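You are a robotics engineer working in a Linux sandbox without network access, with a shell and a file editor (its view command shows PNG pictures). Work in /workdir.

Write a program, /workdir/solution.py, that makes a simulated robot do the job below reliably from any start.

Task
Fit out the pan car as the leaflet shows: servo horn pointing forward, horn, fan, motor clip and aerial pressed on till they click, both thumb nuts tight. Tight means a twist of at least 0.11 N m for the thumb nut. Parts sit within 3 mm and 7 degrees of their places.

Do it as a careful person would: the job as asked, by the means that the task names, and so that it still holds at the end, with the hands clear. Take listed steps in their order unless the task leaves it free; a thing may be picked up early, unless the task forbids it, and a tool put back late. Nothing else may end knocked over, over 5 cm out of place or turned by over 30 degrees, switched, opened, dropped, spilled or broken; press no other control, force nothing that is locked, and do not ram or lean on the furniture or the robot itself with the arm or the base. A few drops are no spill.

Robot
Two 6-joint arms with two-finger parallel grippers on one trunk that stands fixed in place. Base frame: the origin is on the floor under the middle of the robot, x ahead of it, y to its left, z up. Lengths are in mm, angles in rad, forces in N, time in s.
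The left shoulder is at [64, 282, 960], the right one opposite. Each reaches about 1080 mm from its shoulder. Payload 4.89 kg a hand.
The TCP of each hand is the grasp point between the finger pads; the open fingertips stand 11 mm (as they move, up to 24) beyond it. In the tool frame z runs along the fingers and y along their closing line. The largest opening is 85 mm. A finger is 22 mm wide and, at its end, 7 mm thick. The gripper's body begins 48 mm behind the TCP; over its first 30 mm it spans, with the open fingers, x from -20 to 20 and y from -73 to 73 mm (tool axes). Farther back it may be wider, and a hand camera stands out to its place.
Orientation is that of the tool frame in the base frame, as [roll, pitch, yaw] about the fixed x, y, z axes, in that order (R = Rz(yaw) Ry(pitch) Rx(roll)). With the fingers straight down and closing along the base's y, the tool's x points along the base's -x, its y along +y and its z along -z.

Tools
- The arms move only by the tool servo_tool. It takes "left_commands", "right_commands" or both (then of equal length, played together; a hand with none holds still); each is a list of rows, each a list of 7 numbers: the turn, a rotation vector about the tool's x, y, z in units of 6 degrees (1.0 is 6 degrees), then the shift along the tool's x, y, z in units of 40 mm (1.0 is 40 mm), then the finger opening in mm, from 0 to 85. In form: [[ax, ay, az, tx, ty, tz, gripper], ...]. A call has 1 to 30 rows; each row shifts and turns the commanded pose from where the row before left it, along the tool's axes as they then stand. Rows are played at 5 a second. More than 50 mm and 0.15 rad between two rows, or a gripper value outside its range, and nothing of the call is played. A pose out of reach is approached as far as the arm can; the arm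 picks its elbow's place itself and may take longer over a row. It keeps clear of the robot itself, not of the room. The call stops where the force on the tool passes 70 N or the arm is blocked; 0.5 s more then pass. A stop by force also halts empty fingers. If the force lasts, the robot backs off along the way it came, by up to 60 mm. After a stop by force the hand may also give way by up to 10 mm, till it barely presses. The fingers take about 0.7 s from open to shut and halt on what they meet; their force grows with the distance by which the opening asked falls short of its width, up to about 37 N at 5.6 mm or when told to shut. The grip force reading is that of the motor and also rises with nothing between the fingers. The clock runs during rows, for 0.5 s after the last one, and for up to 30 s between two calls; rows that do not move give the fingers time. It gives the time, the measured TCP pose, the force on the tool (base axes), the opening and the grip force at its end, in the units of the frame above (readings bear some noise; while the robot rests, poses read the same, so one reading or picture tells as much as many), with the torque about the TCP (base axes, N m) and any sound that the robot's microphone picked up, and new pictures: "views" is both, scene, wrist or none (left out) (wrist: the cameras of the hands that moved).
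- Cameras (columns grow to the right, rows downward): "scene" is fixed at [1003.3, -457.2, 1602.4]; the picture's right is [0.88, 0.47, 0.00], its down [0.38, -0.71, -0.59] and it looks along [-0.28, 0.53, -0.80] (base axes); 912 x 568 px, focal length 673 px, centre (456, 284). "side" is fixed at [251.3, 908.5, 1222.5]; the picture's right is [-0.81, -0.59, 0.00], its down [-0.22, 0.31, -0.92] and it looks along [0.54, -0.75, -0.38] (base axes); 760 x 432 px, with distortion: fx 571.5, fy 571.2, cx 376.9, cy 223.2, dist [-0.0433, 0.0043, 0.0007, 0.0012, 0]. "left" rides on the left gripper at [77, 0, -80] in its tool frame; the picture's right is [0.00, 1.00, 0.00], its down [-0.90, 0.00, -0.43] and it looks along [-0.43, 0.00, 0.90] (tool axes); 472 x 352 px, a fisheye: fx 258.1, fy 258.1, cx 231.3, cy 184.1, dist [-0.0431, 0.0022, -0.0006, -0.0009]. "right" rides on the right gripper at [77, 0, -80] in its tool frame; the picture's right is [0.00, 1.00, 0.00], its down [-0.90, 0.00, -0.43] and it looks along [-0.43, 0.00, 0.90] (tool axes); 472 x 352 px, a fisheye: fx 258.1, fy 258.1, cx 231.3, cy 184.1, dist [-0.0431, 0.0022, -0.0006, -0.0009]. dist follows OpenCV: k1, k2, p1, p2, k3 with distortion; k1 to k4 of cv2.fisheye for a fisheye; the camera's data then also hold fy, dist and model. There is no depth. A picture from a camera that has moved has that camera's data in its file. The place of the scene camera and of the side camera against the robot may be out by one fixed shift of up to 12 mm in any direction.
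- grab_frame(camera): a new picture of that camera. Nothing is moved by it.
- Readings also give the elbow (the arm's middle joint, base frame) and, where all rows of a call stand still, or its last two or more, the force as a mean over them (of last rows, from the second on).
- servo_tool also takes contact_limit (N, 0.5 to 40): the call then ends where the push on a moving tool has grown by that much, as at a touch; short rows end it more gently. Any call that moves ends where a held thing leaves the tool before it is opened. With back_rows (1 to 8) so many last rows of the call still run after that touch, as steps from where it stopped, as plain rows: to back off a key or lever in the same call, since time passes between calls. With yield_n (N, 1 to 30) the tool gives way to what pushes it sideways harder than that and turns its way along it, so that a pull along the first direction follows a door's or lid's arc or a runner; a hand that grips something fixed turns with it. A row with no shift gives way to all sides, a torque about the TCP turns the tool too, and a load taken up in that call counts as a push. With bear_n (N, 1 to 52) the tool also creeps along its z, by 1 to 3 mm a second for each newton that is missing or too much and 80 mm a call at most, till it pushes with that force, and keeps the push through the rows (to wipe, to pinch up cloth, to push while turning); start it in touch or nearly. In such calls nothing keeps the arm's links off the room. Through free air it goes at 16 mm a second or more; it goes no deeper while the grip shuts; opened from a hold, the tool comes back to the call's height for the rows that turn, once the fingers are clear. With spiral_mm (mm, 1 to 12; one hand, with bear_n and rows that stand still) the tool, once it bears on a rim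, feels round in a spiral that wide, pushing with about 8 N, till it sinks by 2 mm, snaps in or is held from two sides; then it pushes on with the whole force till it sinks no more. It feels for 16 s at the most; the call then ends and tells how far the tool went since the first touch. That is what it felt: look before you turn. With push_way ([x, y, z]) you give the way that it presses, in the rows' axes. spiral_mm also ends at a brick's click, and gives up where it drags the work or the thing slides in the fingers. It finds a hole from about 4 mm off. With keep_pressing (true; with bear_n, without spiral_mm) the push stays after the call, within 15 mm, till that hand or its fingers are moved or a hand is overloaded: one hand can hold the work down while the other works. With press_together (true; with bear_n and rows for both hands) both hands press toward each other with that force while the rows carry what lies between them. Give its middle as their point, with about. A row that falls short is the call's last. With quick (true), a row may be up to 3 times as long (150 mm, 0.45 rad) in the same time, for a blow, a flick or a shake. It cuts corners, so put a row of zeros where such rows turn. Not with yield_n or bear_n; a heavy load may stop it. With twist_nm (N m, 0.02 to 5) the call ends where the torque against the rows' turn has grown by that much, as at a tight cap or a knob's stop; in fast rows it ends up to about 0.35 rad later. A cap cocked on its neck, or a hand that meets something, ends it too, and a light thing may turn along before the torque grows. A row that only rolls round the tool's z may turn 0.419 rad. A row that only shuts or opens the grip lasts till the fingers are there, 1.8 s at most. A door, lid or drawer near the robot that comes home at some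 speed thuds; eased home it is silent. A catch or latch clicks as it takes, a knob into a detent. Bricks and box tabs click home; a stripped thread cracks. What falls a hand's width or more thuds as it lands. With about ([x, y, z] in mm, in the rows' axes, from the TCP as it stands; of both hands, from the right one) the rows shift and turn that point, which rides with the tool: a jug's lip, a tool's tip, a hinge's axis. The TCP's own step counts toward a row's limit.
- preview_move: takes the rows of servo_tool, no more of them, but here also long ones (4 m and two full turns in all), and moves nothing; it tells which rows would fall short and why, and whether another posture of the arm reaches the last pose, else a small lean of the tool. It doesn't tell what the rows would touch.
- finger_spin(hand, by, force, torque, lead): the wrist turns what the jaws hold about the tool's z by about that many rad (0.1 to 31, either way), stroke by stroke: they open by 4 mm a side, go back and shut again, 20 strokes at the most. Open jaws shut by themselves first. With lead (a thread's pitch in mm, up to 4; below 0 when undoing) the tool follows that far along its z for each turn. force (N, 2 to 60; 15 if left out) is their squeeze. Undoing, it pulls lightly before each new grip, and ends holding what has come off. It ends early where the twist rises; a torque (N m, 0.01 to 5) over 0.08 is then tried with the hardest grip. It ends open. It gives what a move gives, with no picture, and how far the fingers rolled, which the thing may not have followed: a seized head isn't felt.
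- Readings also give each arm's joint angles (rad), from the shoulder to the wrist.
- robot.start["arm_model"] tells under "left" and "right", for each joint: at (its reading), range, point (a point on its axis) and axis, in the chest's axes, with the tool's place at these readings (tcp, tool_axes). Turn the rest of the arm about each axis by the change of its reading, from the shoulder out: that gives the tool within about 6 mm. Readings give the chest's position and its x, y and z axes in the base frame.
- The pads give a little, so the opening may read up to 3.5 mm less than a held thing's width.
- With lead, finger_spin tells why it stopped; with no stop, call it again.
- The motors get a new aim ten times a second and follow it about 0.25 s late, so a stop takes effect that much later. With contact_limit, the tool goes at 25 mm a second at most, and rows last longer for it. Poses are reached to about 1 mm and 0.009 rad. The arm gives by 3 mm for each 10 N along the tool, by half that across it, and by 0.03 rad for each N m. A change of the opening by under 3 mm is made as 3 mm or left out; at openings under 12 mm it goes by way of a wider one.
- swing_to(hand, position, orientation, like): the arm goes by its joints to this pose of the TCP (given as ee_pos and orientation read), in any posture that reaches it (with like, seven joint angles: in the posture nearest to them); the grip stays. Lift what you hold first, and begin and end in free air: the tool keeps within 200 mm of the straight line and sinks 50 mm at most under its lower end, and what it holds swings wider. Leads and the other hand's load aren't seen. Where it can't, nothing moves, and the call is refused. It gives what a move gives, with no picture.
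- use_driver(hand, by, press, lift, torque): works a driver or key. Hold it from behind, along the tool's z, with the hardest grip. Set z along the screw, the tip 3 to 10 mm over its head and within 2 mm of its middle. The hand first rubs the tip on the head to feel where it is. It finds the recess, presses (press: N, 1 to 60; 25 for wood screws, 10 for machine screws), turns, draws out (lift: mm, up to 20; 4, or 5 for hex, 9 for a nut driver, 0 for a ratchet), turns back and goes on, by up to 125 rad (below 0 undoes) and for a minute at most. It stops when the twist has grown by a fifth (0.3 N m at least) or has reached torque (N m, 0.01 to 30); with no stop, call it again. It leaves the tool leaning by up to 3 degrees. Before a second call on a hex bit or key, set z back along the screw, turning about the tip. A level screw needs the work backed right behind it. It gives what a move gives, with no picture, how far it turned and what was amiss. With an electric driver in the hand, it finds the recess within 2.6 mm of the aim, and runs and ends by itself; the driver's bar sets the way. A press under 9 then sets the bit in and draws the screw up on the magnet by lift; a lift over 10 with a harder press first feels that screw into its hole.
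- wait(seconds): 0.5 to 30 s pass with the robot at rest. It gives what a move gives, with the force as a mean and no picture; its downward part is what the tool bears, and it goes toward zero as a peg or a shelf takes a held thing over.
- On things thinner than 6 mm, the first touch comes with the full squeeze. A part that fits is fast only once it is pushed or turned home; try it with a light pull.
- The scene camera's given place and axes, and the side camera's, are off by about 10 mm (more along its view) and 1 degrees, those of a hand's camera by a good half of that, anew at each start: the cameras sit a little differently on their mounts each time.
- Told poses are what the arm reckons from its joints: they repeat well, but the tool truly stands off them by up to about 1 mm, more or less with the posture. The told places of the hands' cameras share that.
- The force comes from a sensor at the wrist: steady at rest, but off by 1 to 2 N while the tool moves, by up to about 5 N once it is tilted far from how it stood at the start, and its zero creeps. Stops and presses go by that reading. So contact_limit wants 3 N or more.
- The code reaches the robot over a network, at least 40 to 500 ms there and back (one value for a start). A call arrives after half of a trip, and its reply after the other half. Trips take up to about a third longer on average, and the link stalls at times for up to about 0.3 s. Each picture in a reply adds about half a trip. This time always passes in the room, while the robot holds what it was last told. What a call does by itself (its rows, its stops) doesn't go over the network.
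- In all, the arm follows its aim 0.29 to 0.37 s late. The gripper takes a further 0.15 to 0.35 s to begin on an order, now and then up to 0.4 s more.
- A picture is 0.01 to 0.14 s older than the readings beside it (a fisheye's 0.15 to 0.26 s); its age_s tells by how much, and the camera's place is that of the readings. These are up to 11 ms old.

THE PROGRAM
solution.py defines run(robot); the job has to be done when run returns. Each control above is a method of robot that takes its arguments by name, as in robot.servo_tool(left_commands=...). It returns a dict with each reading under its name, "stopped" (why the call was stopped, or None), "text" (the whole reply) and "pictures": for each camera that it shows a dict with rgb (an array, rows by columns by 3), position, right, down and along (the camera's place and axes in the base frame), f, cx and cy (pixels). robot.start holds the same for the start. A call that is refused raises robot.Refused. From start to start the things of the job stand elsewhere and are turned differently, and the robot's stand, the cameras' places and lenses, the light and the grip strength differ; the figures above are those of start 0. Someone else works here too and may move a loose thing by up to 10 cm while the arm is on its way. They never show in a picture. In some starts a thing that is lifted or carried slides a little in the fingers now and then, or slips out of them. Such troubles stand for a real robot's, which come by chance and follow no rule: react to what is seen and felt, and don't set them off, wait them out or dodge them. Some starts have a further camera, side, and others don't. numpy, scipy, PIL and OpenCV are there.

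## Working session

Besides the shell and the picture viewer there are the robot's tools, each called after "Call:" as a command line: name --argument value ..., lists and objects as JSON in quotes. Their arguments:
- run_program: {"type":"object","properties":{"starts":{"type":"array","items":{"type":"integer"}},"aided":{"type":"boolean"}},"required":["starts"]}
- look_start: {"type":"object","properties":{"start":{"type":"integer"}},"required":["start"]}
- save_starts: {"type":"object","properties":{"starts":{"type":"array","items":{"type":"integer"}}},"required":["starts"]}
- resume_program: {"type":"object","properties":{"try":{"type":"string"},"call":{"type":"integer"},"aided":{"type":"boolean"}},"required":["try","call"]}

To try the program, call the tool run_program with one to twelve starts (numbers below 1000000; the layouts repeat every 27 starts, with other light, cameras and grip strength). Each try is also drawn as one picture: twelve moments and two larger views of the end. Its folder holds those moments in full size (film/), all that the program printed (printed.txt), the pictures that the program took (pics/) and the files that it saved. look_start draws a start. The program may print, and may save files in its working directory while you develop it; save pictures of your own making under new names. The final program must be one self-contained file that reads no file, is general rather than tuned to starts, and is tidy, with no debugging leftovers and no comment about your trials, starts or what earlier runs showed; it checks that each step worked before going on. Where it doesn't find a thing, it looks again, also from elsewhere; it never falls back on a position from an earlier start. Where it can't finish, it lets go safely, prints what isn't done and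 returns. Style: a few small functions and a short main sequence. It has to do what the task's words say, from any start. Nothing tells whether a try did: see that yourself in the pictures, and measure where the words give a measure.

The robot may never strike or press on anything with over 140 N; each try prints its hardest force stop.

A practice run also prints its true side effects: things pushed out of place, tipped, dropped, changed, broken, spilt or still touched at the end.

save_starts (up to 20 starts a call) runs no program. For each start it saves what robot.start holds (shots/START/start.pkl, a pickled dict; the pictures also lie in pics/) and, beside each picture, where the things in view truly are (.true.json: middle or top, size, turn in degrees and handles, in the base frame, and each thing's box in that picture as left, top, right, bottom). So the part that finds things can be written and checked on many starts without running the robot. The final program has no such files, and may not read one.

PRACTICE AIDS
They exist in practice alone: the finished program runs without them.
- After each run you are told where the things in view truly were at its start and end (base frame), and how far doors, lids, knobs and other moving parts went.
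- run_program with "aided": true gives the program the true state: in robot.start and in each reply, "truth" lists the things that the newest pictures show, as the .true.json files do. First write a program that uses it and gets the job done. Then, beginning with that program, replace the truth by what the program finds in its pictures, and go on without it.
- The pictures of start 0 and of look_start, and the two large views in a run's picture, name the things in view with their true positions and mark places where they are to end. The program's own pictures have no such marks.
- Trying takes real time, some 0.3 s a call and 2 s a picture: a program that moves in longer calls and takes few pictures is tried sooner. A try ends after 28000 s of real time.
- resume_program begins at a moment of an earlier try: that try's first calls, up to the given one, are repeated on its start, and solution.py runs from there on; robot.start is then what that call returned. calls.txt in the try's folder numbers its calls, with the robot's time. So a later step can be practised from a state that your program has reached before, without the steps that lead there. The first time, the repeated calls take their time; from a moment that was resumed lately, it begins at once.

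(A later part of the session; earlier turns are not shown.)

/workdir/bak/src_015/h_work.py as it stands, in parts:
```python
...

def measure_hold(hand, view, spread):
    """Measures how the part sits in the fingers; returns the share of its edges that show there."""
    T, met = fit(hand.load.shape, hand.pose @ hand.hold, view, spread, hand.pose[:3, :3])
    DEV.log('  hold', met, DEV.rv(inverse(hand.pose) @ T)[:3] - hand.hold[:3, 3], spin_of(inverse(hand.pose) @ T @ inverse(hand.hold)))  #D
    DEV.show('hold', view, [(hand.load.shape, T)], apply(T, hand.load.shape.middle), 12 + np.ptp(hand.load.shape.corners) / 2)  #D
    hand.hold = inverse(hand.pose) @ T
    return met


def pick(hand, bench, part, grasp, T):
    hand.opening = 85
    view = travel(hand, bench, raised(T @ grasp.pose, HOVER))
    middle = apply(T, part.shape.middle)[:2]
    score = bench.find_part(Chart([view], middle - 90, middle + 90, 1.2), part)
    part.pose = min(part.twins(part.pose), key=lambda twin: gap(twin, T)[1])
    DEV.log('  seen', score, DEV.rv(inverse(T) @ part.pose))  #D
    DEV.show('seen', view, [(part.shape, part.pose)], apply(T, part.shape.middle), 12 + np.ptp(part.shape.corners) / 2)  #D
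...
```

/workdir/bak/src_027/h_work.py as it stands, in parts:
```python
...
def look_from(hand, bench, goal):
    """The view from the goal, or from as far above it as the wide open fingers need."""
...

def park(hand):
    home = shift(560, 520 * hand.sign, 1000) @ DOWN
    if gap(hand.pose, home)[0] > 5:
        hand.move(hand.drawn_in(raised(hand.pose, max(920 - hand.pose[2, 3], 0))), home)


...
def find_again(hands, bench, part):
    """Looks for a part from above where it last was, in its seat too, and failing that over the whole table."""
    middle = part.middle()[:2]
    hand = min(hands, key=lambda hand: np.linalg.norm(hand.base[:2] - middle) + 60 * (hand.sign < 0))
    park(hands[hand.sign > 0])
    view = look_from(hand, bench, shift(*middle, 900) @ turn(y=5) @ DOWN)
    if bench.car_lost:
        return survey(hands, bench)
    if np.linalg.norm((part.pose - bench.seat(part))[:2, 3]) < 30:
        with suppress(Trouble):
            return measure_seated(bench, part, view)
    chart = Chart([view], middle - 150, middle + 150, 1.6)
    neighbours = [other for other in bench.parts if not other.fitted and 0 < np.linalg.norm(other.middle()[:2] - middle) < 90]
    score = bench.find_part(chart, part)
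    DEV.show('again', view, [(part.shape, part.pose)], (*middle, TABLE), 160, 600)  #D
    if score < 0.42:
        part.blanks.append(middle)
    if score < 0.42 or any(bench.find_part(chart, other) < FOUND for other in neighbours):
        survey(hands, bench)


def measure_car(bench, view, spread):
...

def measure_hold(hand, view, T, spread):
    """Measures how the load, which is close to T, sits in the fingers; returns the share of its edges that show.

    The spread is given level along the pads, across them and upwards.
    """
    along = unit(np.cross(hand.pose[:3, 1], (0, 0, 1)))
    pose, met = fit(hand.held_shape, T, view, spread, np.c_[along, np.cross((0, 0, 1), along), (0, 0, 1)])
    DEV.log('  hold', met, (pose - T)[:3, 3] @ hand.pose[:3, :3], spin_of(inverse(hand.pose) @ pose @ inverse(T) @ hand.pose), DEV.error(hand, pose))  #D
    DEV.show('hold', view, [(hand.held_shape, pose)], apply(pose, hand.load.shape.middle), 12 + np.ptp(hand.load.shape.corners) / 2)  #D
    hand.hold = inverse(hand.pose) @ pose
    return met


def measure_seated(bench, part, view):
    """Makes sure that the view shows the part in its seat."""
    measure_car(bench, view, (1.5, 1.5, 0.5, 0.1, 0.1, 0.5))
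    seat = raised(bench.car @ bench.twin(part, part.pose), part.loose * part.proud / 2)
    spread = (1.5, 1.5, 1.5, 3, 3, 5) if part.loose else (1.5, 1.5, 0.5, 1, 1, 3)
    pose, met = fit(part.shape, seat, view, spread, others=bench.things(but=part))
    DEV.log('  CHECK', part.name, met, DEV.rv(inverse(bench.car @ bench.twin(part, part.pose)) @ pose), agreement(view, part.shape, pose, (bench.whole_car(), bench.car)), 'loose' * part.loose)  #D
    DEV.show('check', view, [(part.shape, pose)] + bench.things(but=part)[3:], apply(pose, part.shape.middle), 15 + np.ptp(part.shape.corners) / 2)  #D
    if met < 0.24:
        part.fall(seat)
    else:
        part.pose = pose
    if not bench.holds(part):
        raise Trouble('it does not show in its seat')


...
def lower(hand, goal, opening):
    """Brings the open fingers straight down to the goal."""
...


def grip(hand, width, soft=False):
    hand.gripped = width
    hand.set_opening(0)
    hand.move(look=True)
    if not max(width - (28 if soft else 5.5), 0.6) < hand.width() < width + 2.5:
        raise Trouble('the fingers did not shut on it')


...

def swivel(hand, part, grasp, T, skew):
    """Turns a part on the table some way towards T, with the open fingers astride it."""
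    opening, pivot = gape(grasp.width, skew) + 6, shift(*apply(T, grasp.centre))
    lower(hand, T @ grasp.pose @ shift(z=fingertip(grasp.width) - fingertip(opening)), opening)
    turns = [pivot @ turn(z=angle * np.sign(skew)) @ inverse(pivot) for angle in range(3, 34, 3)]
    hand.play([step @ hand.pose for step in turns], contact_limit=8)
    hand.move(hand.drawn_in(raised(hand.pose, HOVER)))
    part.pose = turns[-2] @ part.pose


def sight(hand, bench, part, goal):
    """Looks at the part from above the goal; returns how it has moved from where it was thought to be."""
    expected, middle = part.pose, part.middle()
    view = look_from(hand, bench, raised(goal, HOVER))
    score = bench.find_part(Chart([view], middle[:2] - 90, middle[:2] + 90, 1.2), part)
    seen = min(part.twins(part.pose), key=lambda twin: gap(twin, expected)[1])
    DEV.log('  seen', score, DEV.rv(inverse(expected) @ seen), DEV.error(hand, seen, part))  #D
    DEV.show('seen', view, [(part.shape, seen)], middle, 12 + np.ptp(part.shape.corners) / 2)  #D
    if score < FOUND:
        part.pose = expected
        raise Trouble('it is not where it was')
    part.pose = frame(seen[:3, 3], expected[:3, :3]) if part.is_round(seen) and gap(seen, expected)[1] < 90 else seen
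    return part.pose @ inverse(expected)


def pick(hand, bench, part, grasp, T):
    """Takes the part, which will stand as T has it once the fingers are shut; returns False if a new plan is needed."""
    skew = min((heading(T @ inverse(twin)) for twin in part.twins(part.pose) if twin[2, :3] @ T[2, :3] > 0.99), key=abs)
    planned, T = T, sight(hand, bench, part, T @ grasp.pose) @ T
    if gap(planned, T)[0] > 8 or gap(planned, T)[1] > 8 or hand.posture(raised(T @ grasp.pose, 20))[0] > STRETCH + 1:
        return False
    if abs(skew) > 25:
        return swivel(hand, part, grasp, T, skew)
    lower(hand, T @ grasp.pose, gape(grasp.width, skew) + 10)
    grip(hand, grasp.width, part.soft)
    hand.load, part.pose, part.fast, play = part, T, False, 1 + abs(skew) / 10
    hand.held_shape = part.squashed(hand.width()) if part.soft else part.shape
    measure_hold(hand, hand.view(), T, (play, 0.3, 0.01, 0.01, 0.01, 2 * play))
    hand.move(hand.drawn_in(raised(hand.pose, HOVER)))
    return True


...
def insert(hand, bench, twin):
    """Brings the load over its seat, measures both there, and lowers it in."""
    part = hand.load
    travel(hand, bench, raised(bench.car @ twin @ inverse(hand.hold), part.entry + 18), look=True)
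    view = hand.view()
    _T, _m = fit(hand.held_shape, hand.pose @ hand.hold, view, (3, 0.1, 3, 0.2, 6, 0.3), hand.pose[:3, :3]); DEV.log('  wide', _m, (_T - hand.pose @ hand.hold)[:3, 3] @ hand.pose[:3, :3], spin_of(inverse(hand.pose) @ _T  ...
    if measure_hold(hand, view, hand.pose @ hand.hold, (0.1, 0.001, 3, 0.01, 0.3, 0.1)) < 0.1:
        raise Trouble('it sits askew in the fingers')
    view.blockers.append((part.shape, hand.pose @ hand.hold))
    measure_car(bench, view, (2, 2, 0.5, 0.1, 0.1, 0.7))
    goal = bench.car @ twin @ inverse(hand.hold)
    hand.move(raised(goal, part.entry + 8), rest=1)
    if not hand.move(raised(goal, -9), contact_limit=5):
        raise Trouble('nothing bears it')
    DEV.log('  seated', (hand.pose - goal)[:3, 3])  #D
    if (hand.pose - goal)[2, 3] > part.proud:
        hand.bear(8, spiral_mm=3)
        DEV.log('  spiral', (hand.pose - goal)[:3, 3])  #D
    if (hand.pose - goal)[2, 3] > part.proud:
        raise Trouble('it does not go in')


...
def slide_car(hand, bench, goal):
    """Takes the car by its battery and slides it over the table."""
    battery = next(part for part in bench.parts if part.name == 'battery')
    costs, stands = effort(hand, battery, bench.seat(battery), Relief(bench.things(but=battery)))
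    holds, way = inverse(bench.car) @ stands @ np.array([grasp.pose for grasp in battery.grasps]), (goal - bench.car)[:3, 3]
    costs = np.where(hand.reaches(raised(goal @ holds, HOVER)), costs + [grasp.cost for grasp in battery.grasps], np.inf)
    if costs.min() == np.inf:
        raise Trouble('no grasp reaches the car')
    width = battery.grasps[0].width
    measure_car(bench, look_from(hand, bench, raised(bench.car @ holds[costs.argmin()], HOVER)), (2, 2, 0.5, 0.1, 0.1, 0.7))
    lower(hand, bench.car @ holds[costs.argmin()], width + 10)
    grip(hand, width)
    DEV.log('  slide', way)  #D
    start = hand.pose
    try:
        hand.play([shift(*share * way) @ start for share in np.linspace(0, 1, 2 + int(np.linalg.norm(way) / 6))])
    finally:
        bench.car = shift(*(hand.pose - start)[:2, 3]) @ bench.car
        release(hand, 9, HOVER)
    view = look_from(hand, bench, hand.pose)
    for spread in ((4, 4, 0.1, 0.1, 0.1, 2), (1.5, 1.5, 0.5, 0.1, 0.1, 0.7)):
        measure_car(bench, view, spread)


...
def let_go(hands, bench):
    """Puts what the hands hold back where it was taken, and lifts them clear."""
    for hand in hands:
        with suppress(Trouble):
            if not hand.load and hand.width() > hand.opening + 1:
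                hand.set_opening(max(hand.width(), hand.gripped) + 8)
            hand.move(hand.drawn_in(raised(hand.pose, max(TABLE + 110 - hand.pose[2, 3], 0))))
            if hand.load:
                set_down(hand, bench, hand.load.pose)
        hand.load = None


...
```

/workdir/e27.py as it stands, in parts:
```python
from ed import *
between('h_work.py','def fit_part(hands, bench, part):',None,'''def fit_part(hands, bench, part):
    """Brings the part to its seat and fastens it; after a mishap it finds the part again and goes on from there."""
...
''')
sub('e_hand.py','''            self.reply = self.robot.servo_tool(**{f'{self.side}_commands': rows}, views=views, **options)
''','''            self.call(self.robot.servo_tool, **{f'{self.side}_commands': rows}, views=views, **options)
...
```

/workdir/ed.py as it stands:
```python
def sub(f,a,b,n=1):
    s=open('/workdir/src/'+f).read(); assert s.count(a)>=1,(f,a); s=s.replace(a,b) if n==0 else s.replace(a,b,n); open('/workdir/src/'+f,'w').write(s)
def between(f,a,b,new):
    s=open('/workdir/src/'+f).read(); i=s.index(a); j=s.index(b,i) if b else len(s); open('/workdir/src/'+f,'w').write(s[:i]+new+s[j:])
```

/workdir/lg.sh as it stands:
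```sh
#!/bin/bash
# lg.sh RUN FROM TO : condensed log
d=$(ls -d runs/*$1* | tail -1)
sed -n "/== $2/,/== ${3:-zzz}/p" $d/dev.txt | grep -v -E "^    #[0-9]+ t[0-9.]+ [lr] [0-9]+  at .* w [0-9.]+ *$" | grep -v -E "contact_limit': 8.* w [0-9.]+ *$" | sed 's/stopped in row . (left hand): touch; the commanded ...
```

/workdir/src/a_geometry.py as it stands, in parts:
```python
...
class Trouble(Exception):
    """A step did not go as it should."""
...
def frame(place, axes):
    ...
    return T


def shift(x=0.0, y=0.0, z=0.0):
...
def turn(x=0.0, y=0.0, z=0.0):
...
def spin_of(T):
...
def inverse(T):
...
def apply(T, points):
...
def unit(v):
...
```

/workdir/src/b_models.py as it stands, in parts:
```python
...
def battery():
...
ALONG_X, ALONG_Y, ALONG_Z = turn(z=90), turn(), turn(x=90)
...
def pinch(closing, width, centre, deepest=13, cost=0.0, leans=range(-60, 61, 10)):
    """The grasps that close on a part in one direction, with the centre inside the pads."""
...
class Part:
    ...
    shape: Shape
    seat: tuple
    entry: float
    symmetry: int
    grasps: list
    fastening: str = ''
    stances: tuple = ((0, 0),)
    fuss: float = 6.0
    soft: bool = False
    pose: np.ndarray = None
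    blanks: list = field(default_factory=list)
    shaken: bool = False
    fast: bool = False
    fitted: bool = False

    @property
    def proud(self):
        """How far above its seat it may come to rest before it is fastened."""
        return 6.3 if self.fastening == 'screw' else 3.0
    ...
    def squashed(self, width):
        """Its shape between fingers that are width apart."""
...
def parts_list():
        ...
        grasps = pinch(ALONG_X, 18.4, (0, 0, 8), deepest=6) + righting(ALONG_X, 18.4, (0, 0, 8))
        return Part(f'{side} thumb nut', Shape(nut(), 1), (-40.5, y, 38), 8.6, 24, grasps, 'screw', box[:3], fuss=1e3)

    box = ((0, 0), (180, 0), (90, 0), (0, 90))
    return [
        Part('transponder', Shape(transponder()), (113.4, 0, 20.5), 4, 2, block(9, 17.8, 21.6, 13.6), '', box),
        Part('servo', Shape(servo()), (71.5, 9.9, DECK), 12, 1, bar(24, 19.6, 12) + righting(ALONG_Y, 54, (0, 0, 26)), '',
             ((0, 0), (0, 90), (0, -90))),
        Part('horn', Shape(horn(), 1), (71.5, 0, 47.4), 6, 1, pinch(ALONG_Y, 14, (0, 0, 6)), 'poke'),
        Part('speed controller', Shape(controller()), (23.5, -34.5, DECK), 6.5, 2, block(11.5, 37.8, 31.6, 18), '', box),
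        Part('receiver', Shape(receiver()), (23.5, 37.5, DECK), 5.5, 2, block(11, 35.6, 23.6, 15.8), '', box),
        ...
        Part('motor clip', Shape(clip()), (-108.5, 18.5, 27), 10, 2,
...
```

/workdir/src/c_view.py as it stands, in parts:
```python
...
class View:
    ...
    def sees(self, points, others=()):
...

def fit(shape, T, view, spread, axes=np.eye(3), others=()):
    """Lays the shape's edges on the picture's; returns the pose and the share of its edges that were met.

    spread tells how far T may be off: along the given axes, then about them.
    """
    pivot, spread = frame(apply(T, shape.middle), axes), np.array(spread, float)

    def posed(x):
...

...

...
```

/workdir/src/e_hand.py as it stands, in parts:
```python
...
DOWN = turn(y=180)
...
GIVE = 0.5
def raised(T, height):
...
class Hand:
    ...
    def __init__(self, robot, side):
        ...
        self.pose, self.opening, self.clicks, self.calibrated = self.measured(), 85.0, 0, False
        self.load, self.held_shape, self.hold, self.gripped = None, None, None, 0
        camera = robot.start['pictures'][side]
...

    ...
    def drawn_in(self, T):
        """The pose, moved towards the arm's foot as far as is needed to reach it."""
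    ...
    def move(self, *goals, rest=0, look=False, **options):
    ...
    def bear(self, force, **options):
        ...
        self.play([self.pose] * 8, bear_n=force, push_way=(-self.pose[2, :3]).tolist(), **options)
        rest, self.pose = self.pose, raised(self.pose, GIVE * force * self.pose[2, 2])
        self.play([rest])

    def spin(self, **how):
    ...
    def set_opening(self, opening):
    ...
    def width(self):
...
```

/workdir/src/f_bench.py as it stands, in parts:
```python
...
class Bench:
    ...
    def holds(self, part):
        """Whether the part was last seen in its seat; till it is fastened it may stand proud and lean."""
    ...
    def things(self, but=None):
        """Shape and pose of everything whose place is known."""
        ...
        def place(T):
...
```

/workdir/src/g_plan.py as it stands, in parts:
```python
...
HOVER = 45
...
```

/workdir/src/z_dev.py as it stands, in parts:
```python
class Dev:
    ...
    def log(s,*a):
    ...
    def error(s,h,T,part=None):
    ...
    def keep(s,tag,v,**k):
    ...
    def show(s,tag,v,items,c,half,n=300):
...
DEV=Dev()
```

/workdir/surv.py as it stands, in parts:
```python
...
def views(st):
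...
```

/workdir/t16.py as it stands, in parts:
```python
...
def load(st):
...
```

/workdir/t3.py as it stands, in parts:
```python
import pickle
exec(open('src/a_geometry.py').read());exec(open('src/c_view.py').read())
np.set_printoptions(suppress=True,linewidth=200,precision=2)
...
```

```bash
cd /workdir; grep -h -m1 "it sank and bears" runs/027_start29/dev.txt | cut -c150-; for d in runs/02[1267]_*; do awk -v d=$d '/== horn/{p=1} /== speed/{p=0} p&&/^    #/{for(i=1;i<=NF;i++) if($i=="w") w=$(i+1)} p&&/plan/{t=$6} p&&/hold|CHECK/{s=$0; gsub(/ +/," ",s); sub(/\[.*truth off \(tool\)/,"",s); printf "%s t%s w%s %s\n", substr(d,6), t, w, s}' $d/dev.txt; done | cut -c1-110 | awk '{k=$1; if(k!=last){printf "\n%s %s", $1,$2; last=k}; $1="";$2=""; printf " |%s", $0}' | sed 's/  */ /g; s/CHECK horn/C/g; s/hold //g' | cut -c1-330
```

```text
ince the first touch: [-1.9, -0.3, -50.4] | stopped in row 8 (left hand): it sank and bears again, or is held from two sides; the commanded pose is now the measured one

021_start10 t0.0 | w14.1 0.37 [-0.3 0.9 -0.4] | w14.1 0.28 [ 0. 0.1 -0.7] | w85.1 C 0.46 [ 0.11 -0.32 0.24 -0.51 0.18 -0.02] 0.57
021_start11 t0.0 | w14.1 0.31 [ 0.9 -1.1 -0.4] | w14.1 0.26 [ 1.2 0.2 -1.5] | w84.7 C 0.18 [-3.64 2.33 -0.11 -0.02 0.07 0.88] -0.29 | w14.1 0.29 [ 0.4 -0. -0.4] | w14.1 0.3 [ 0.9 0.5 -1.7] | w84.7 C 0.15 [-4.27 2.74 1.06 0.25 0.13 4.51] 0.01
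021_start12 t0.0 | w13.9 0.49 [-0.1 0.5 -0.4] | w13.9 0.34 [-0. -0. -0.] | w85.2 C 0.52 [ 0.6 0.64 0.13 -0.02 0.02 -1.66] 0.57
021_start15 t20.0 | w14.0 0.33 [ 1. -1.2 -0.8] | w14.0 0.3 [-0.2 -0.3 -0.5] | w84.8 C 0.59 [ 0.79 -0.13 0.12 -0.38 0.24 -1.23] 0.66
021_start16 t0.0 | w13.9 0.47 [-1. 0. -0.4] | w13.9 0.39 [ 0.3 0.2 -1.3] | w85.2 C 0.16 [-0.76 -3.71 5.67 0.04 -0.15 -2.77] -0.07
021_start19 t0.0 | w14.0 0.35 [ 0.4 -0.3 -0.4] | w14.0 0.3 [-0.7 -0.5 -1. ] | w85.1 C 0.45 [-0.17 0.19 0.45 -0.53 0.33 -0.88] 0.66
021_start9 t0.0 | w13.9 0.31 [ 0.3 -0.2 -0.4] | w13.9 0.27 [ 0.1 0.3 -1.2] | w85.1 C 0.58 [-0.38 0.19 0.02 0.01 -0.13 0.37] 0.4
022_start11 t0.0 | w14.1 0.3 [ 1. 0.1 -0.4] | w14.1 0.32 [ 1.4 0.4 -1.1] | w84.7 C 0.47 [-0.05 -0.28 0.29 -0.29 -0.34 -1.8 ] 0.63
022_start12 t0.0 | w13.9 0.47 [ 0.7 0.1 -0.4] | w13.9 0.35 [-0.7 -0.7 -0.2] | w85.2 C 0.57 [ 0.19 -0.19 0.18 -0.25 0.06 -0.53] 0.54
022_start13 t0.0 | w14.0 0.33 [ 0.9 0.3 -0.4] | w14.0 0.24 [-0.4 0.1 -1.1] | w85.2 C 0.59 [-0.78 0.28 0.13 0.11 -0.37 -1.65] 0.4
022_start14 t20.0 | w14.0 0.39 [ 1.3 0.3 -0.9] | w14.0 0.3 [ 0.3 -0. -0.8] | w84.8 C 0.45 [ 0.84 0.01 0.21 -0.1 0.39 -0.38] 0.46
022_start17 t50.0 | w14.0 0.47 [0.5 0.8 0. ] | w14.0 0.37 [ 0.2 0. -0.4] | w14.0 0.26 [0.3 1.8 0.7] | w85.2 C 0.57 [-0.27 0.8 0.15 -0.2 0.33 12.6 ] 0.49 | w85.2 C 0.58 [-0.87 1.08 1.34 0.11 0.3 11.17] 0.63
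022_start8 t10.0 | w14.0 0.41 [ 0.4 -0.5 -0.5] | w14.0 0.39 [ 1.3 0.8 -0.5] | w85.1 C 0.63 [-0.36 -0.21 0.03 -0.22 -0.14 0.69] 0.38
026_start11 t0.0 | w14.1 0.29 [ 1.1 -0.9 -0.4] | w14.1 0.27 [ 0.7 0.1 -1.6] | w85.1 C 0.58 [-0.43 0.29 3.43 -2.44 3.69 1.68] 0.79 loose | w85.1 C 0.5 [ 0.13 -0.2 0.29 -0.25 -0.14 1.39] 0.82
026_start17 t50.0 | w14.0 0.42 [-0.1 1.1 -0.7] | w14.0 0.38 [-0. -0. -0.4] | w14.0 0.37 [-0.2 -0.1 -0.4] | w84.8 C 0.66 [-0.76 -0.02 2.43 -0.23 4.2 -0.79] 0.72 loose | w84.8 C 0.51 [-0.94 -0.3 0.19 -0.19 -0.06 -0.14] 0.82
026_start20 t0.0 | w13.9 0.35 [ 0.5 0.1 -0.4] | w13.9 0.32 [-0.3 0.5 -0.4] | w85.2 C 0.68 [-0.71 -0.38 2.42 -2.26 3.74 1.97] 0.74 loose | w85.2 C 0.51 [-1.01 -0.57 0.24 -0.08 -0.12 2.45] 0.83
026_start21 t0.0 | w14.0 0.48 [ 1.3 -1. -0.4] | w14.0 0.28 [-0.8 -0.9 -0.9] | w85.1 C 0.5 [ 0.96 -0.28 2.39 -1.42 0.55 1.38] 0.66 loose | w84.8 C 0.54 [ 0.34 -0.62 0.23 -0.2 -0.2 2.93] 0.82
027_start16 t0.0 | w13.9 0.44 [ 0.1 0.2 -0.4] | w13.9 0.38 [-0. 0.3 -0.8] | w85.2 C 0.46 [ 0.8 -0.7 2. -2.59 1.63 2. ] 0.68 loose | w85.2 C 0.56 [ 0.23 -0.56 0.19 -0.08 -0.06 1.43] 0.83
027_start24 t10.0 | w14.0 0.26 [-0.2 0.3 -0.4] | w14.0 0.27 [-0.1 0.4 -0.6] | w85.2 C 0.58 [-1.06 0.6 2.7 -0.88 2.35 0.36] 0.79 loose | w85.2 C 0.56 [-0.96 0.27 0.08 -0.08 -0.12 1.33] 0.82
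027_start25 t0.0 | w14.0 0.44 [-0.5 -0. -0.4] | w14.0 0.32 [ 0.4 -0.3 -1.6] | w85.2 C 0.62 [-0.24 -0.02 2.18 0.96 4.13 -0.06] 0.7 loose | w85.2 C 0.55 [-0.5 -0.47 0.13 -0.29 -0.27 0.7 ] 0.82
027_start26 t0.0 | w14.0 0.33 [ 0. 0. -0.4] | w14.0 0.27 [ 0.5 -0. -0. ] | w85.2 C 0.58 [-0.43 -0.34 1.63 0.35 4.3 -0.09] 0.77 loose | w85.2 C 0.58 [-0.41 -0.36 -0.05 0.13 -0.25 -0.17] 0.84
027_start27 t20.0 | w13.4 0.19 [ 0.6 3.3 -0.6] | w13.4 0.16 [ -4.7 3.3 -14.3] | w13.4 0.25 [ 0.9 -2.6 0.1] | w14.1 0.35 [ 0.4 -0.3 -0.4] | w14.1 0.3 [-0.1 0.1 -0.6] | w84.8 C 0.59 [-1. -0.62 2.43 -2.54 3.74 14.96] 0.8 loose | w84.8 C 0.55 [-0.91 -0.62 2.16 -2.56 1.98 14.4 ] 0.83 loose | w14.1 0.33 [-1.8 0.1 1.6] | w14.1 0.33 [-1
027_start29 t10.0 | w13.9 0.35 [ 0. 0.5 -0.4] | w13.9 0.36 [-0.5 -0.2 -1.5] | w84.7 C 0.68 [0.14 0.02 2.65 0.97 0.22 0.67] 0.75 loose | w84.7 C 0.52 [ 0.28 -0.32 0.13 -0.19 -0.2 1.39] 0.83
027_start30 t0.0 | w14.0 0.4 [-0.6 0.6 -0.4] | w14.0 0.28 [-0.6 -0. -0.5] | w85.1 C 0.47 [ 1.12 0.09 3.45 -2.8 2.45 0.62] 0.68 loose | w85.1 C 0.42 [ 0.36 0.12 0.3 0.06 -0.06 1.99] 0.82
027_start31 t0.0 | w14.0 0.48 [-0. -0.1 -0.4] | w14.0 0.39 [-0.3 0.3 1.2] | w85.1 C 0.47 [ 0.86 0.26 2.76 -3.36 2.76 -0.14] 0.66 loose | w85.1 C 0.54 [ 0.09 0.48 0.12 -0.15 -0.23 0.6 ] 0.82
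```

```bash
cd /workdir; cat > seated.py <<'EOF'
import glob,re,sys,collections
S=collections.defaultdict(list)
for pat in sys.argv[1:]:
  for d in sorted(glob.glob(f'runs/{pat}_*')):
    part=None
    for l in open(d+'/dev.txt'):
        if l.startswith('=='):part=l[3:].strip()
        m=re.match(r'\s+(seated|spiral) \[(.*)\]',l)
        if m:
            v=[float(x) for x in m[2].split()]
            if m[1]=='seated':S[part].append('%.1f'%v[2])
            else:S[part][-1]+='>(%.1f %.1f %.1f)'%tuple(v)
for k,v in S.items():print(k,' '.join(sorted(v,key=lambda s:float(s.split('>')[0]))))
EOF
python3 seated.py 022 026 027; W=240 ./lg.sh 027_start30 "right thumb" foam;  W=240 ./lg.sh 027_start26 "foam" brace
```

```text
transponder -0.8 -0.6 -0.5 -0.5 -0.4 -0.4 -0.4 -0.3 -0.3 -0.3 -0.2 0.0 0.0 0.1 0.1 0.3 0.5 1.3
servo -0.3 -0.2 -0.1 0.1 0.1 0.2 0.2 0.2 0.3 0.4 0.4 0.4 0.5 0.6 0.8 0.8 1.0 1.3
horn -0.5 -0.4 0.1 0.2 0.3 0.4 0.5 0.5 0.6 0.6 0.9 0.9 0.9 1.1 1.2 1.3 1.7 2.8 3.2>(2.6 0.6 0.6)
speed controller -1.6 -1.2 -0.6 -0.4 -0.3 -0.2 -0.2 -0.1 -0.1 -0.0 0.1 0.1 0.1 0.2 0.2 0.3 0.6
receiver -0.7 -0.5 -0.2 -0.2 -0.1 -0.1 -0.1 -0.1 -0.1 -0.1 0.1 0.1 0.3 0.4 0.5 0.6 0.7
fan 0.5 0.6 0.8 0.8 1.0 1.1 1.1 1.2 1.2 1.2 1.3 1.3 1.4 1.6 1.7 4.0>(-1.2 -1.9 1.0) 5.2>(-2.8 -2.2 2.2)
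motor -0.8 -0.1 0.0 0.1 0.1 0.3 0.3 0.4 0.4 0.5 0.5 0.5 0.7 0.8 0.9 1.1 1.2
motor clip 0.8 0.9 1.3 1.5 1.6 1.6 1.8 1.8 1.8 1.9 2.1 2.2 2.2 2.4 2.5 2.5 2.5
battery -0.9 -0.7 -0.2 -0.1 -0.1 -0.1 0.1 0.1 0.2 0.2 0.3 0.3 0.5 0.7 0.8 4.5>(2.2 2.5 -0.3)
strap -1.9 -1.6 -1.4 -1.2 -1.0 -1.0 -0.8 -0.8 -0.7 -0.7 -0.6 -0.3 -0.0 0.8 1.1 11.6>(2.2 -0.5 -0.6)
left thumb nut 3.2 3.6 3.7 3.9 4.0 4.1 4.2 4.2 4.2 4.5 4.5 4.6 4.7 4.7 5.3 7.7>(-1.2 -2.5 4.2)
right thumb nut 2.6 3.4 3.7 3.9 3.9 4.0 4.1 4.1 4.2 4.3 4.4 4.4 4.8 4.9 4.9 5.0
foam bumper 48.5>(-0.6 0.2 1.9) 48.6>(-0.5 -1.4 2.3) 48.6>(-0.5 -1.0 2.0) 48.6>(-0.9 0.4 2.3) 48.7>(-0.6 1.2 1.7) 48.7>(-0.2 -0.9 1.9) 48.8>(-0.0 -0.9 2.3) 48.9>(-0.4 -0.2 2.3) 49.0>(-1.1 2.1 2.1) 49.1>(-1.9 0.6 2.5) 49.1 49.1>(-0.5 0.4 2.8) 49.1>(-0.4 -1.2 2.6) 49.2>(0.4 -1.1 2.7) 49.4>(-0.3 1.5 2.6) 49.4>(-1.8 -0.7 3.0) 49.4>(-1.5 -0.8 3.3) 49.7>(-0.2 -3.3 3.2) 49.9>(-0.6 -0.5 3.5)
brace -2.4 -1.2 -0.6 -0.4 -0.4 -0.4 -0.3 -0.1 -0.1 0.3 0.3 0.4 0.4 0.5 0.6 0.7
aerial 0.7 0.8 1.0 1.2 1.2 1.5 1.5 1.5 1.6 1.7 1.7 1.8 1.8 2.0 2.1 2.6
== right thumb nut
 plan right thumb nut 2.38 left tilts 30.0 30.0 grasp [ 0. 4.99 28.65] to [709. -32. 740.]
 find right thumb nut [0.29 0.28] [1. 1.] [991.63 -21.76 740. 0. -0. 11.55]
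 seen 0.29 [-1.42 0.11 0. 0. -0. 0.09] truth off (tool) [-0.9 0.2 1.1]
 TROUBLE right thumb nut it is not where it was
 find right thumb nut [0.51 0.52] [1. 1.] [990.43 -20.98 740. -0. -0. 11.63]
 plan right thumb nut 2.34 right tilts 30.0 30.0 grasp [-0. -3.99 26.92] to [709. -32. 740.]
 find right thumb nut [0.44 0.45] [1. 1.] [992.47 -22.37 740. 0. -0. 0.29]
 seen 0.45 [ 1.71 -1.78 0. 0. -0. 3.66] truth off (tool) [-0.2 0.4 0.7]
 hold 0.01 [ 0.13 -0.04 -0.07] [ 0. -0. 0.] truth off (tool) [-0.8 0.4 -0.1]
 #270 t847.9 r 3 at [988.3 -22.4 811.6] err [-0.1 -0.1 -0.3] F [-1.6 1.9 1.6] w 0.0 STOP stopped in row 3 (right hand): the held thing left the tool; the commanded pose is now the measured one
 TROUBLE right thumb nut it slipped from the fingers
 find right thumb nut [0.49 0.4 0.46 0.36 0.42 0.46 0.37] [ 1. -0. -0. 0. -0. 0. -1.] [55. 12. 21. 5. 14. 29. 42.] [987.25 -21.01 740. 0. -0. -93.84]
 plan right thumb nut 8.32 left tilts 30.0 30.0 grasp [-0. -3.99 26.92] to [709. -32. 740.]
 find right thumb nut [0.07 0.1 0.08 0.12 0.11 0.1 0.15 0.27 0.13 0.11 0.09 0.25] [ 1. 0. -0. 0. -1. 0. 1. -0. -1. -1. 0. 0.] [ 3. -9. -29. -24. -31. -17. -4. 9. 0. -16. -1. 12.] [891.24 4.68 798.98 -54.8 69.52 -71.29]
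 seen 0.25 [-19.21 -97.51 58.98 -81.12 6.86 5.13] truth off (tool) [-52.8 4. 92.7]
 TROUBLE right thumb nut it is not where it was
 find right thumb nut [0.49 0.39 0.38 0.47 0.45 0.46 0.35] [ 1. -0. 0. -0. -0. 0. -1.] [41. 8. 8. 21. 20. 20. 28.] [983.95 -20.78 740. 0. -0. -94.46]
 plan right thumb nut 8.33 left tilts 30.0 30.0 grasp [-0. -3.99 26.92] to [709. -32. 740.]
 find right thumb nut [0.39 0.36 0.34 0.28 0.26 0.28 0.19 0.15 0.06 0.03 0.17 0.25] [ 1. -0. 0. 0. 0. 0. -0. -1. 0. 0. 0. -1.] [ 36. 8. 7. 1. -7. -2. -1. -22. 2. 1. -18. 15.] [985.75 -22.31 740. 0. -0. -94.47]
 seen 0.39 [ 1.39 1.92 0. 0. 0. -0.01] truth off (tool) [0.1 0.3 0.5]
 hold 0.11 [ 1.42 0.05 -0.82] [-0.01 0. -0.02] truth off (tool) [-1.9 0.3 0.5]
 #285 t898.8 l 2 {'contact_limit': 4} at [706.7 -30.8 768.3] err [-0.2 -0.2 3.8] F [1.5 1.8 0.3] w 18.4 STOP 
 plan right thumb nut 0.21 left tilts 0.0 0.36 grasp [-0. -0. 26.38] to [915.28 110.5 779.79]
 find right thumb nut [0.63 0.63 0.41 0.33 0.37 0.36 0.41] [ 1. 1. -1. -0. -0. -0. -1.] [53. 53. 14. -6. 2. 1. 13.] [ 710.34 -32.87 740. 0. -0. -119.48]
 seen 0.63 [0.08 1.6 0. 0. 0. 0.52] truth off (tool) [-0.6 0.2 0.5]
 hold 0.6 [-0.23 -0.13 0. ] [ 0. -0. 0.01] truth off (tool) [-0.4 0.3 -0.5]
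 wide 0.6 [-1.23 -0. -1.96] [-0.01 -2.71 -0. ]
 hold 0.51 [ 0. 0.01 -2.89] [-0. -0.08 -0. ] truth off (tool) [-0.7 0.5 0.6]
 car 0.3 [-0.83 -0.81 0.1 -0.19 -0.01 -0.09]
 #298 t927.4 l 2 {'contact_limit': 5} at [915.6 109.8 805.5] err [-0. 0.2 14. ] F [ 0. -0.4 1.3] w 18.4 STOP 
 seated [0. 0. 4.97]
 car 0.31 [ 0.46 0.36 0.84 0.03 -0.09 -0.1 ]
 CHECK right thumb nut 0.59 [-0.14 0.49 4.14 2.01 0.28 0.34] 0.57 loose
 #308 t973.0 l 0 {'j6': np.float64(-1.211)} at [915.9 110. 810.7] err [ 0.4 0.1 -0.4] F [-0.2 -0.4 0.3] w 28.4 fingers rolled: 7.697 | strokes: 4
 #311 t1009.4 l 0 {'j6': np.float64(-1.222)} at [915.5 110.4 810.3] err [ 0. 0.5 -0.8] F [ 0.1 -0.8 0.3] w 28.4 fingers rolled: 7.697 | strokes: 4
 #315 t1046.5 l 0 {'j6': np.float64(-1.218)} at [916.2 109.1 810.4] err [ 0.7 -0.8 -0.7] F [-0.3 -0.8 0.2] w 28.8 fingers rolled: 7.697 | strokes: 4
 #318 t1082.1 l 0 {'j6': np.float64(-1.218)} at [916. 109.7 810. ] err [ 0.5 -0.2 -1.1] F [ 0.2 -1. 0.4] w 28.4 fingers rolled: 7.697 | strokes: 4
 #321 t1124.4 l 0 {'j6': np.float64(0.431)} at [915. 109.6 810.9] err [-0.5 -0.3 -0.2] F [ 0.4 -0.6 0.3] w 28.4 STOP fingers rolled: 6.754 | strokes: 5 | stopped: the twist at the wrist rose to the torque asked for
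 car 0.32 [ 0.03 0.48 -0.12 0.04 0.07 -0.04]
 CHECK right thumb nut 0.55 [ 0.18 -0.09 -0.06 0.33 0.35 0.32] 0.63 
== foam bumper
== foam bumper
 plan foam bumper 0.28 left tilts 0.0 0.05 grasp [ 6. 0. 24.93] to [875.96 69.33 748.41]
 find foam bumper [0. 0.1 0. 0.12 0.09 0.07] [1. 1. 1. 1. 1. 1.] [ 802.74 397.19 740. 0. -0. -102.94]
 seen 0.12 [-41.33 109.28 0. 0. 0. 140.31] truth off (tool) [-190.5 19.2 -0.1]
 TROUBLE foam bumper it is not where it was
 find foam bumper [0. 0.63 0.21 0.19 0.23 0.28] [1. 1. 1. 1. 1. 1.] [964.68 488.57 740. -0. -0. 112.55]
 plan foam bumper 0.37 left tilts 0.0 0.05 grasp [ 6. 0. 29.93] to [875.96 69.33 748.41]
 find foam bumper [0.66 0.66 0.2 0.21 0.25] [1. 1. 1. 1. 1.] [964.56 489.29 740. -0. -0. 112.9 ]
 seen 0.66 [ 0.71 -0.17 0. -0. -0. 0.35] truth off (tool) [-0.4 -1. -0.2]
 hold 0.35 [ 0.16 -0.04 0. ] [-0. -0. -0.13] truth off (tool) [-1. -0. -0.2]
 wide 0.56 [-0.3 -0.05 1.82] [-0.01 -0.23 -0. ]
 hold 0.51 [-0.05 0. 1.61] [-0. -0.03 -0.04] truth off (tool) [-0.7 0.2 -1.3]
 car 0.37 [ 0.02 0.47 -0.31 0.06 -0.09 -0.19]
 #294 t981.4 l 3 {'contact_limit': 5} at [874.6 62.7 829.5] err [-1. -0.7 57.9] F [-0.6 -0.4 1.9] w 22.5 STOP 
 seated [ 0. 0. 48.94]
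 #295 t989.7 l 8 {'bear_n': 8, 'spiral_mm': 3} at [875.1 63.1 779.4] err [ -0.5 -0.3 -50.1] F [-0.6 0.3 1.1] w 38.0 STOP the left tool went since the first touch: [0.5, 0.3, -50.2] | stopped in row 8 (left hand): it sank and bears again, or
 spiral [-0.44 -0.19 2.34]
 car 0.38 [-0.48 -1.41 0.29 -0.03 -0.04 0.05]
 CHECK foam bumper 0.56 [ 0.51 0.86 -0.03 -0.22 -0.01 0.03] 0.42 
== brace
```

```bash
cd /workdir; python3 - <<'EOF'
import pickle
v=pickle.load(open('runs/027_start30/views.pkl','rb'))
k=[x for x in v if x['tag']!='survey']
print([(i,x['tag'],x['pose'][:3,3].round().tolist()) for i,x in enumerate(k) if abs(x['pose'][1,3]+22)<25 and x['pose'][0,3]>930])
EOF
cat osheet.py
```

```text
[(78, 'seen', [988.0, -20.0, 814.0]), (80, 'seen', [985.0, -20.0, 808.0]), (81, 'hold', [988.0, -22.0, 767.0]), (83, 'seen', [983.0, -20.0, 812.0]), (85, 'seen', [980.0, -21.0, 812.0]), (86, 'hold', [982.0, -22.0, 767.0])]
import sys,glob,cv2,numpy as np
d=sorted(glob.glob(f'runs/*{sys.argv[1]}'))[-1];fs=sorted(glob.glob(d+'/o*.png'))
sel=[]
for a in sys.argv[2:]:
    sel+=list(range(int(a.split('-')[0]),int(a.split('-')[-1])+1))
ims=[cv2.resize(cv2.imread(fs[i]),(300,300),interpolation=cv2.INTER_AREA) for i in sel if i<len(fs)];cols=min(len(ims),5)
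while len(ims)%cols:ims.append(ims[0]*0)
cv2.imwrite('v/a.png',np.vstack([np.hstack(ims[i:i+cols]) for i in range(0,len(ims),cols)]));print(d,len(fs))
```

```bash
cd /workdir; python3 - <<'EOF'
import pickle,cv2,numpy as np
v=pickle.load(open('runs/027_start30/views.pkl','rb'))
k=[x for x in v if x['tag']!='survey']
top=np.hstack([cv2.resize(k[i]['picture']['rgb'][:,:,::-1],(500,373)) for i in (78,81,85)])
bot=np.hstack([cv2.imread(f'runs/027_start30/o{i:03d}.png') for i in (78,80,81,85,86)])
cv2.imwrite('v/a.png',np.vstack([top,bot]))
EOF
```

```text
(no output)
```

View /workdir/v/a.png

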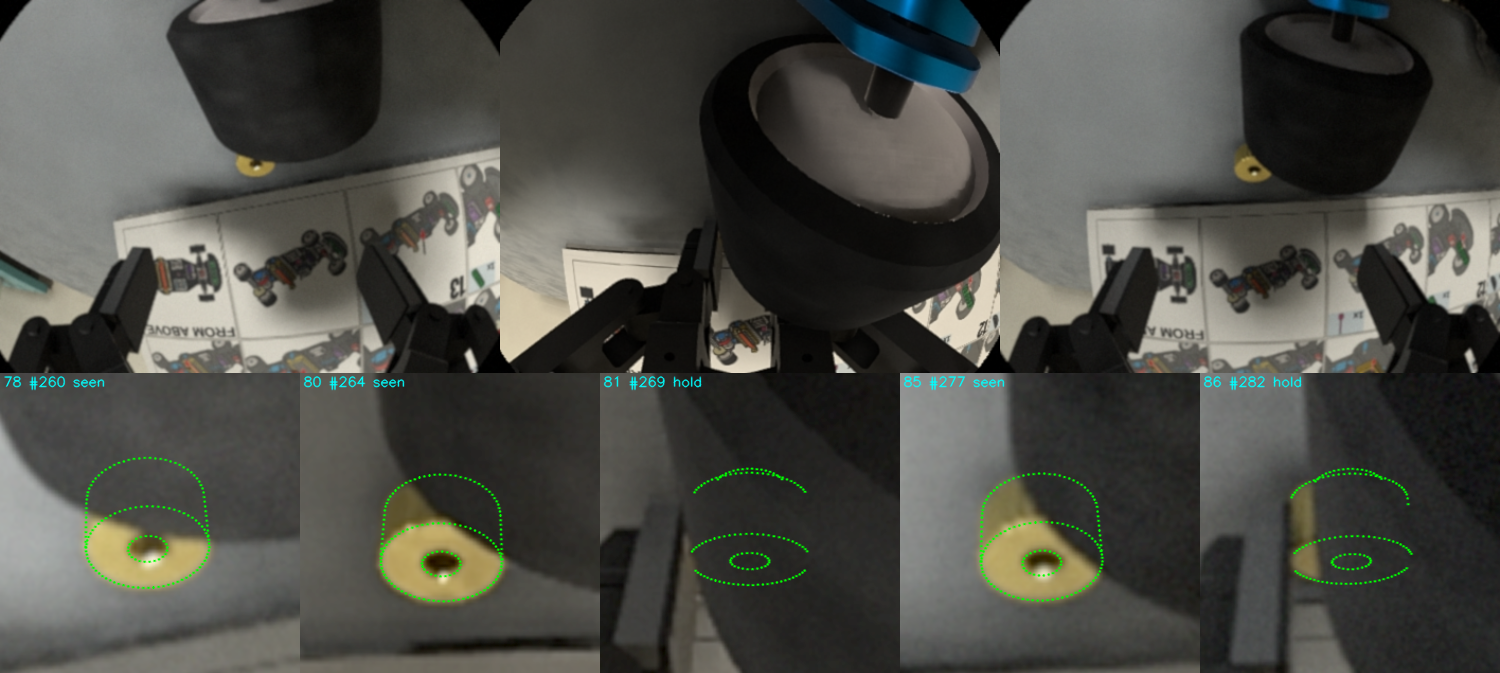

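```bash
cd /workdir; cat > e28.py <<'EOF'
from ed import *
sub('c_view.py','''def fit(shape, T, view, spread, axes=np.eye(3), others=()):''','''def fit(shape, T, view, spread, pivot=None, others=()):''')
sub('c_view.py','''    spread tells how far T may be off: along the given axes, then about them.
    """
    pivot, spread = frame(apply(T, shape.middle), axes), np.array(spread, float)
''','''    spread tells how far T may be off: along the pivot's axes, then about them.
    """
    pivot, spread = shift(*apply(T, shape.middle)) if pivot is None else pivot, np.array(spread, float)
''')
sub('e_hand.py','''        rest, self.pose = self.pose, raised(self.pose, GIVE * force * self.pose[2, 2])
        self.play([rest])
''','''        if not self.reply['stopped']:
            rest, self.pose = self.pose, raised(self.pose, GIVE * force * self.pose[2, 2])
            self.play([rest])
''')
sub('e_hand.py','''self.load, self.held_shape, self.hold, self.gripped = None, None, None, 0''','''self.load, self.held_shape, self.hold, self.grasp = None, None, None, None''')
between('h_work.py','def measure_hold(','def measure_seated(','''def measure_hold(hand, view, spread):
    """Measures how the load sits in the fingers; returns the share of its edges that show.

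    The spread is given at the pinched point: level along the pads, across them and upwards.
    """
    T, along = hand.pose @ hand.hold, unit(np.cross(hand.pose[:3, 1], (0, 0, 1)))
    pivot = frame(apply(T, hand.grasp.centre), np.c_[along, np.cross((0, 0, 1), along), (0, 0, 1)])
    pose, met = fit(hand.held_shape, T, view, spread, pivot)
    DEV.log('  hold', met, (pose - T)[:3, 3] @ hand.pose[:3, :3], spin_of(inverse(hand.pose) @ pose @ inverse(T) @ hand.pose), DEV.error(hand, pose))  #D
    DEV.keep('prior', view, T=T, pivot=pivot, name=hand.load.name, spread=spread)  #D
    DEV.show('hold', view, [(hand.held_shape, pose)], apply(pose, hand.load.shape.middle), 12 + np.ptp(hand.load.shape.corners) / 2)  #D
    hand.hold = inverse(hand.pose) @ pose
    return met


''')
between('h_work.py','def grip(','def swivel(','''def grip(hand, grasp, soft=False):
    hand.grasp = grasp
    hand.set_opening(0)
    hand.move(look=True)
    if not max(grasp.width - (28 if soft else 5.5), 0.6) < hand.width() < grasp.width + 2.5:
        raise Trouble('the fingers did not shut on it')


def release(hand, margin, rise):
    hand.load = None
    hand.set_opening(max(hand.grasp.width + margin, 12))
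    hand.move(hand.drawn_in(raised(hand.pose, rise)))


''')
sub('h_work.py','''    grip(hand, grasp.width, part.soft)
    hand.load, part.pose, part.fast, play = part, T, False, 1 + abs(skew) / 10
    hand.held_shape = part.squashed(hand.width()) if part.soft else part.shape
    measure_hold(hand, hand.view(), T, (play, 0.3, 0.01, 0.01, 0.01, 2 * play))
''','''    grip(hand, grasp, part.soft)
    view, play = hand.view(), 1 + abs(skew) / 10
    view.blockers += bench.things(but=part)
    hand.load, hand.hold, part.pose, part.fast = part, inverse(hand.pose) @ T, T, False
    hand.held_shape = part.squashed(hand.width()) if part.soft else part.shape
    with suppress(Trouble):
        measure_hold(hand, view, (play, 0.3, 0.01, 0.01, 0.01, 2 * play + part.rolls))
''')
sub('h_work.py','''    if measure_hold(hand, view, hand.pose @ hand.hold, (0.1, 0.001, 3, 0.01, 0.3, 0.1)) < 0.1:''','''    if measure_hold(hand, view, (0.1, 0.001, 3, 0.01, 0.3, 0.1)) < 0.1:''')
sub('h_work.py','''(3, 0.1, 3, 0.2, 6, 0.3), hand.pose[:3, :3]);''','''(3, 0.1, 3, 0.2, 6, 0.3), frame(apply(hand.pose @ hand.hold, hand.grasp.centre), hand.pose[:3, :3]));''')
sub('h_work.py','''    width = battery.grasps[0].width
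    measure_car(bench, look_from(hand, bench, raised(bench.car @ holds[costs.argmin()], HOVER)), (2, 2, 0.5, 0.1, 0.1, 0.7))
    lower(hand, bench.car @ holds[costs.argmin()], width + 10)
    grip(hand, width)
''','''    grasp, hold = battery.grasps[costs.argmin()], holds[costs.argmin()]
    measure_car(bench, look_from(hand, bench, raised(bench.car @ hold, HOVER)), (2, 2, 0.5, 0.1, 0.1, 0.7))
    lower(hand, bench.car @ hold, grasp.width + 10)
    grip(hand, grasp)
''')
sub('h_work.py','''hand.set_opening(max(hand.width(), hand.gripped) + 8)''','''hand.set_opening(max(hand.width(), hand.grasp.width if hand.grasp else 0) + 8)''')
sub('h_work.py','''def park(hand):''','''def look_down(hand, bench, place):
    return look_from(hand, bench, shift(*place[:2], 900) @ turn(y=5) @ DOWN)


def park(hand):''')
sub('h_work.py','''    view = look_from(hand, bench, shift(*middle, 900) @ turn(y=5) @ DOWN)
''','''    view = look_down(hand, bench, middle)
''')
sub('h_work.py','''    """Looks at the part from above the goal; returns how it has moved from where it was thought to be."""
    expected, middle = part.pose, part.middle()
    view = look_from(hand, bench, raised(goal, HOVER))
''','''    """Goes above the goal and looks at the part; returns how it has moved from where it was thought to be."""
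    expected, middle, points = part.pose, part.middle(), apply(part.pose, part.shape.points)
    view = look_from(hand, bench, raised(goal, HOVER))
    if view.sees(points, bench.things(but=part)).sum() < 0.7 * view.sees(points).sum():
        DEV.log('  hidden', view.sees(points, bench.things(but=part)).sum() / view.sees(points).sum())  #D
        view = look_down(hand, bench, middle)
        look_from(hand, bench, raised(goal, HOVER))
''')
sub('b_models.py','''    soft: bool = False
''','''    soft: bool = False
    rolls: float = 0.0
''')
sub('b_models.py','''pinch(ALONG_Y, 14, (0, 0, 6)), 'poke'),''','''pinch(ALONG_Y, 14, (0, 0, 6)), 'poke', rolls=8),''')
EOF
python3 e28.py; ./build.sh m1.py; grep -n "gripped" src/*.py; cat lib.py; cat surv.py | head -40; sed -n 1,25p t19.py
```

```text
import glob,pickle,json,time,sys
exec(compile(''.join(open(f).read() for f in sorted(glob.glob('/workdir/src/[a-z]_*.py'))),'src','exec'))
np.set_printoptions(suppress=True,linewidth=200,precision=2)
def overlay(v,items,c,half,n=360,gam=0.7):
    c=np.asarray(c,float);d=c-v.eye[:3,3];L=np.linalg.norm(d);d/=L
    r=unit(v.eye[:3,0]-d*(d@v.eye[:3,0]));dn=np.cross(d,r);a=np.linspace(-half,half,n)
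    qq=v.project(c+a[None,:,None]*r+a[:,None,None]*dn).astype(np.float32)
    im=cv2.remap(v.rgb[:,:,::-1],qq,None,cv2.INTER_CUBIC);im=(np.clip(im/230.,0,1)**gam*255).astype(np.uint8)
    for k,(sh,T) in enumerate(items):
        try:e=Edges(v,sh,T,[o for j,o in enumerate(items) if j!=k])
        except Trouble:continue
        D=apply(T,e.points)-v.eye[:3,3];D=D[D@d>1];D=D*(L/(D@d))[:,None]
        for x,y in zip(D@r,D@dn):
            if max(abs(x),abs(y))<half:cv2.circle(im,(int(round((x+half)/2/half*(n-1)*16)),int(round((y+half)/2/half*(n-1)*16))),12,[(0,255,0),(0,255,255),(255,0,255)][k%3],-1,cv2.LINE_AA,4)
    return im
def sheet(ims,cols,name='v/a.png'):
    ims=list(ims)
    while len(ims)%cols:ims.append(ims[0]*0)
    cv2.imwrite(name,np.vstack([np.hstack(ims[i:i+cols]) for i in range(0,len(ims),cols)]))
from lib import *
STARTS=[1,3,8,13,14,18,23,24,26]
class R0:
    def __init__(s,st):s.start=pickle.load(open(f'/workdir/shots/{st%27}/start.pkl','rb'))
def views(st):
    rb=R0(st);H={k:Hand(rb,k) for k in('left','right')};out=[]
    for d in pickle.load(open(f'/workdir/runs/008_start{st}/views.pkl','rb')):
        c=d['picture'];told=frame(c['position'],Rotation.from_matrix(np.c_[c['right'],c['down'],c['along']]).as_matrix())
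        pose=told@inverse(H[d['tag']].mount);out.append(View(c,pose@d['mount'],[(gripper_shape(85),pose)]))
    return out
NAMES={'lap transponder':'transponder','steering servo':'servo','servo horn':'horn','speed controller':'speed controller','radio receiver':'receiver','cooling fan':'fan','brushless motor':'motor','motor clip':'motor clip','short race battery':'battery','battery strap':'strap','thumb nut':'nut','foam bumper':'foam bumper','bumper brace':'brace','aerial mast':'aerial','pan car chassis':'car'}
def pose_of(t):
    n=NAMES[t['name']];T=shift(t['centre'][0],t['centre'][1],t['foot_top_z'][0])@turn(z=t['yaw'])
    return n,T@{'horn':turn(z=180)@shift(-8.5),'motor':turn(z=180)@shift(0,6.6),'motor clip':shift(0,12.5,6.8)@turn(x=90),'foam bumper':turn(z=180)@shift(-6),'car':turn(z=180),'servo':turn(z=180)}.get(n,np.eye(4))
def truth(st):
    th={}
    for f in sorted(glob.glob(f'/workdir/shots/{st%27}/pics/*.true.json')):
        for t in json.load(open(f))['things']:th[t['name'],tuple(t['centre'])]=t
    return [pose_of(t) for t in th.values()]
def kept(run,tag=None):
    d=sorted(glob.glob(f'/workdir/runs/*{run}*'))[-1];out=[]
    for k in pickle.load(open(d+'/views.pkl','rb')):
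        if tag in(None,k['tag']):
            v=View(k['picture'],k['eye'],[(gripper_shape(k.get('width',85)),k['pose'])]);v.k=k;out.append(v)
    return out
from t16 import *
def state(run,f):
    st=int(run.split('start')[1]);rb=R0(st);H=[Hand(rb,'left'),Hand(rb,'right')];B=Bench()
    d=sorted(glob.glob(f'/workdir/runs/*{run}'))[-1];fs=sorted(glob.glob(d+'/state*.pkl'))
    DEV.restore(H,B,fs[f]);return H,B
if __name__=='__main__':
    sheet([draw(*state(r,0),r) for r in sys.argv[1:]],3)
```

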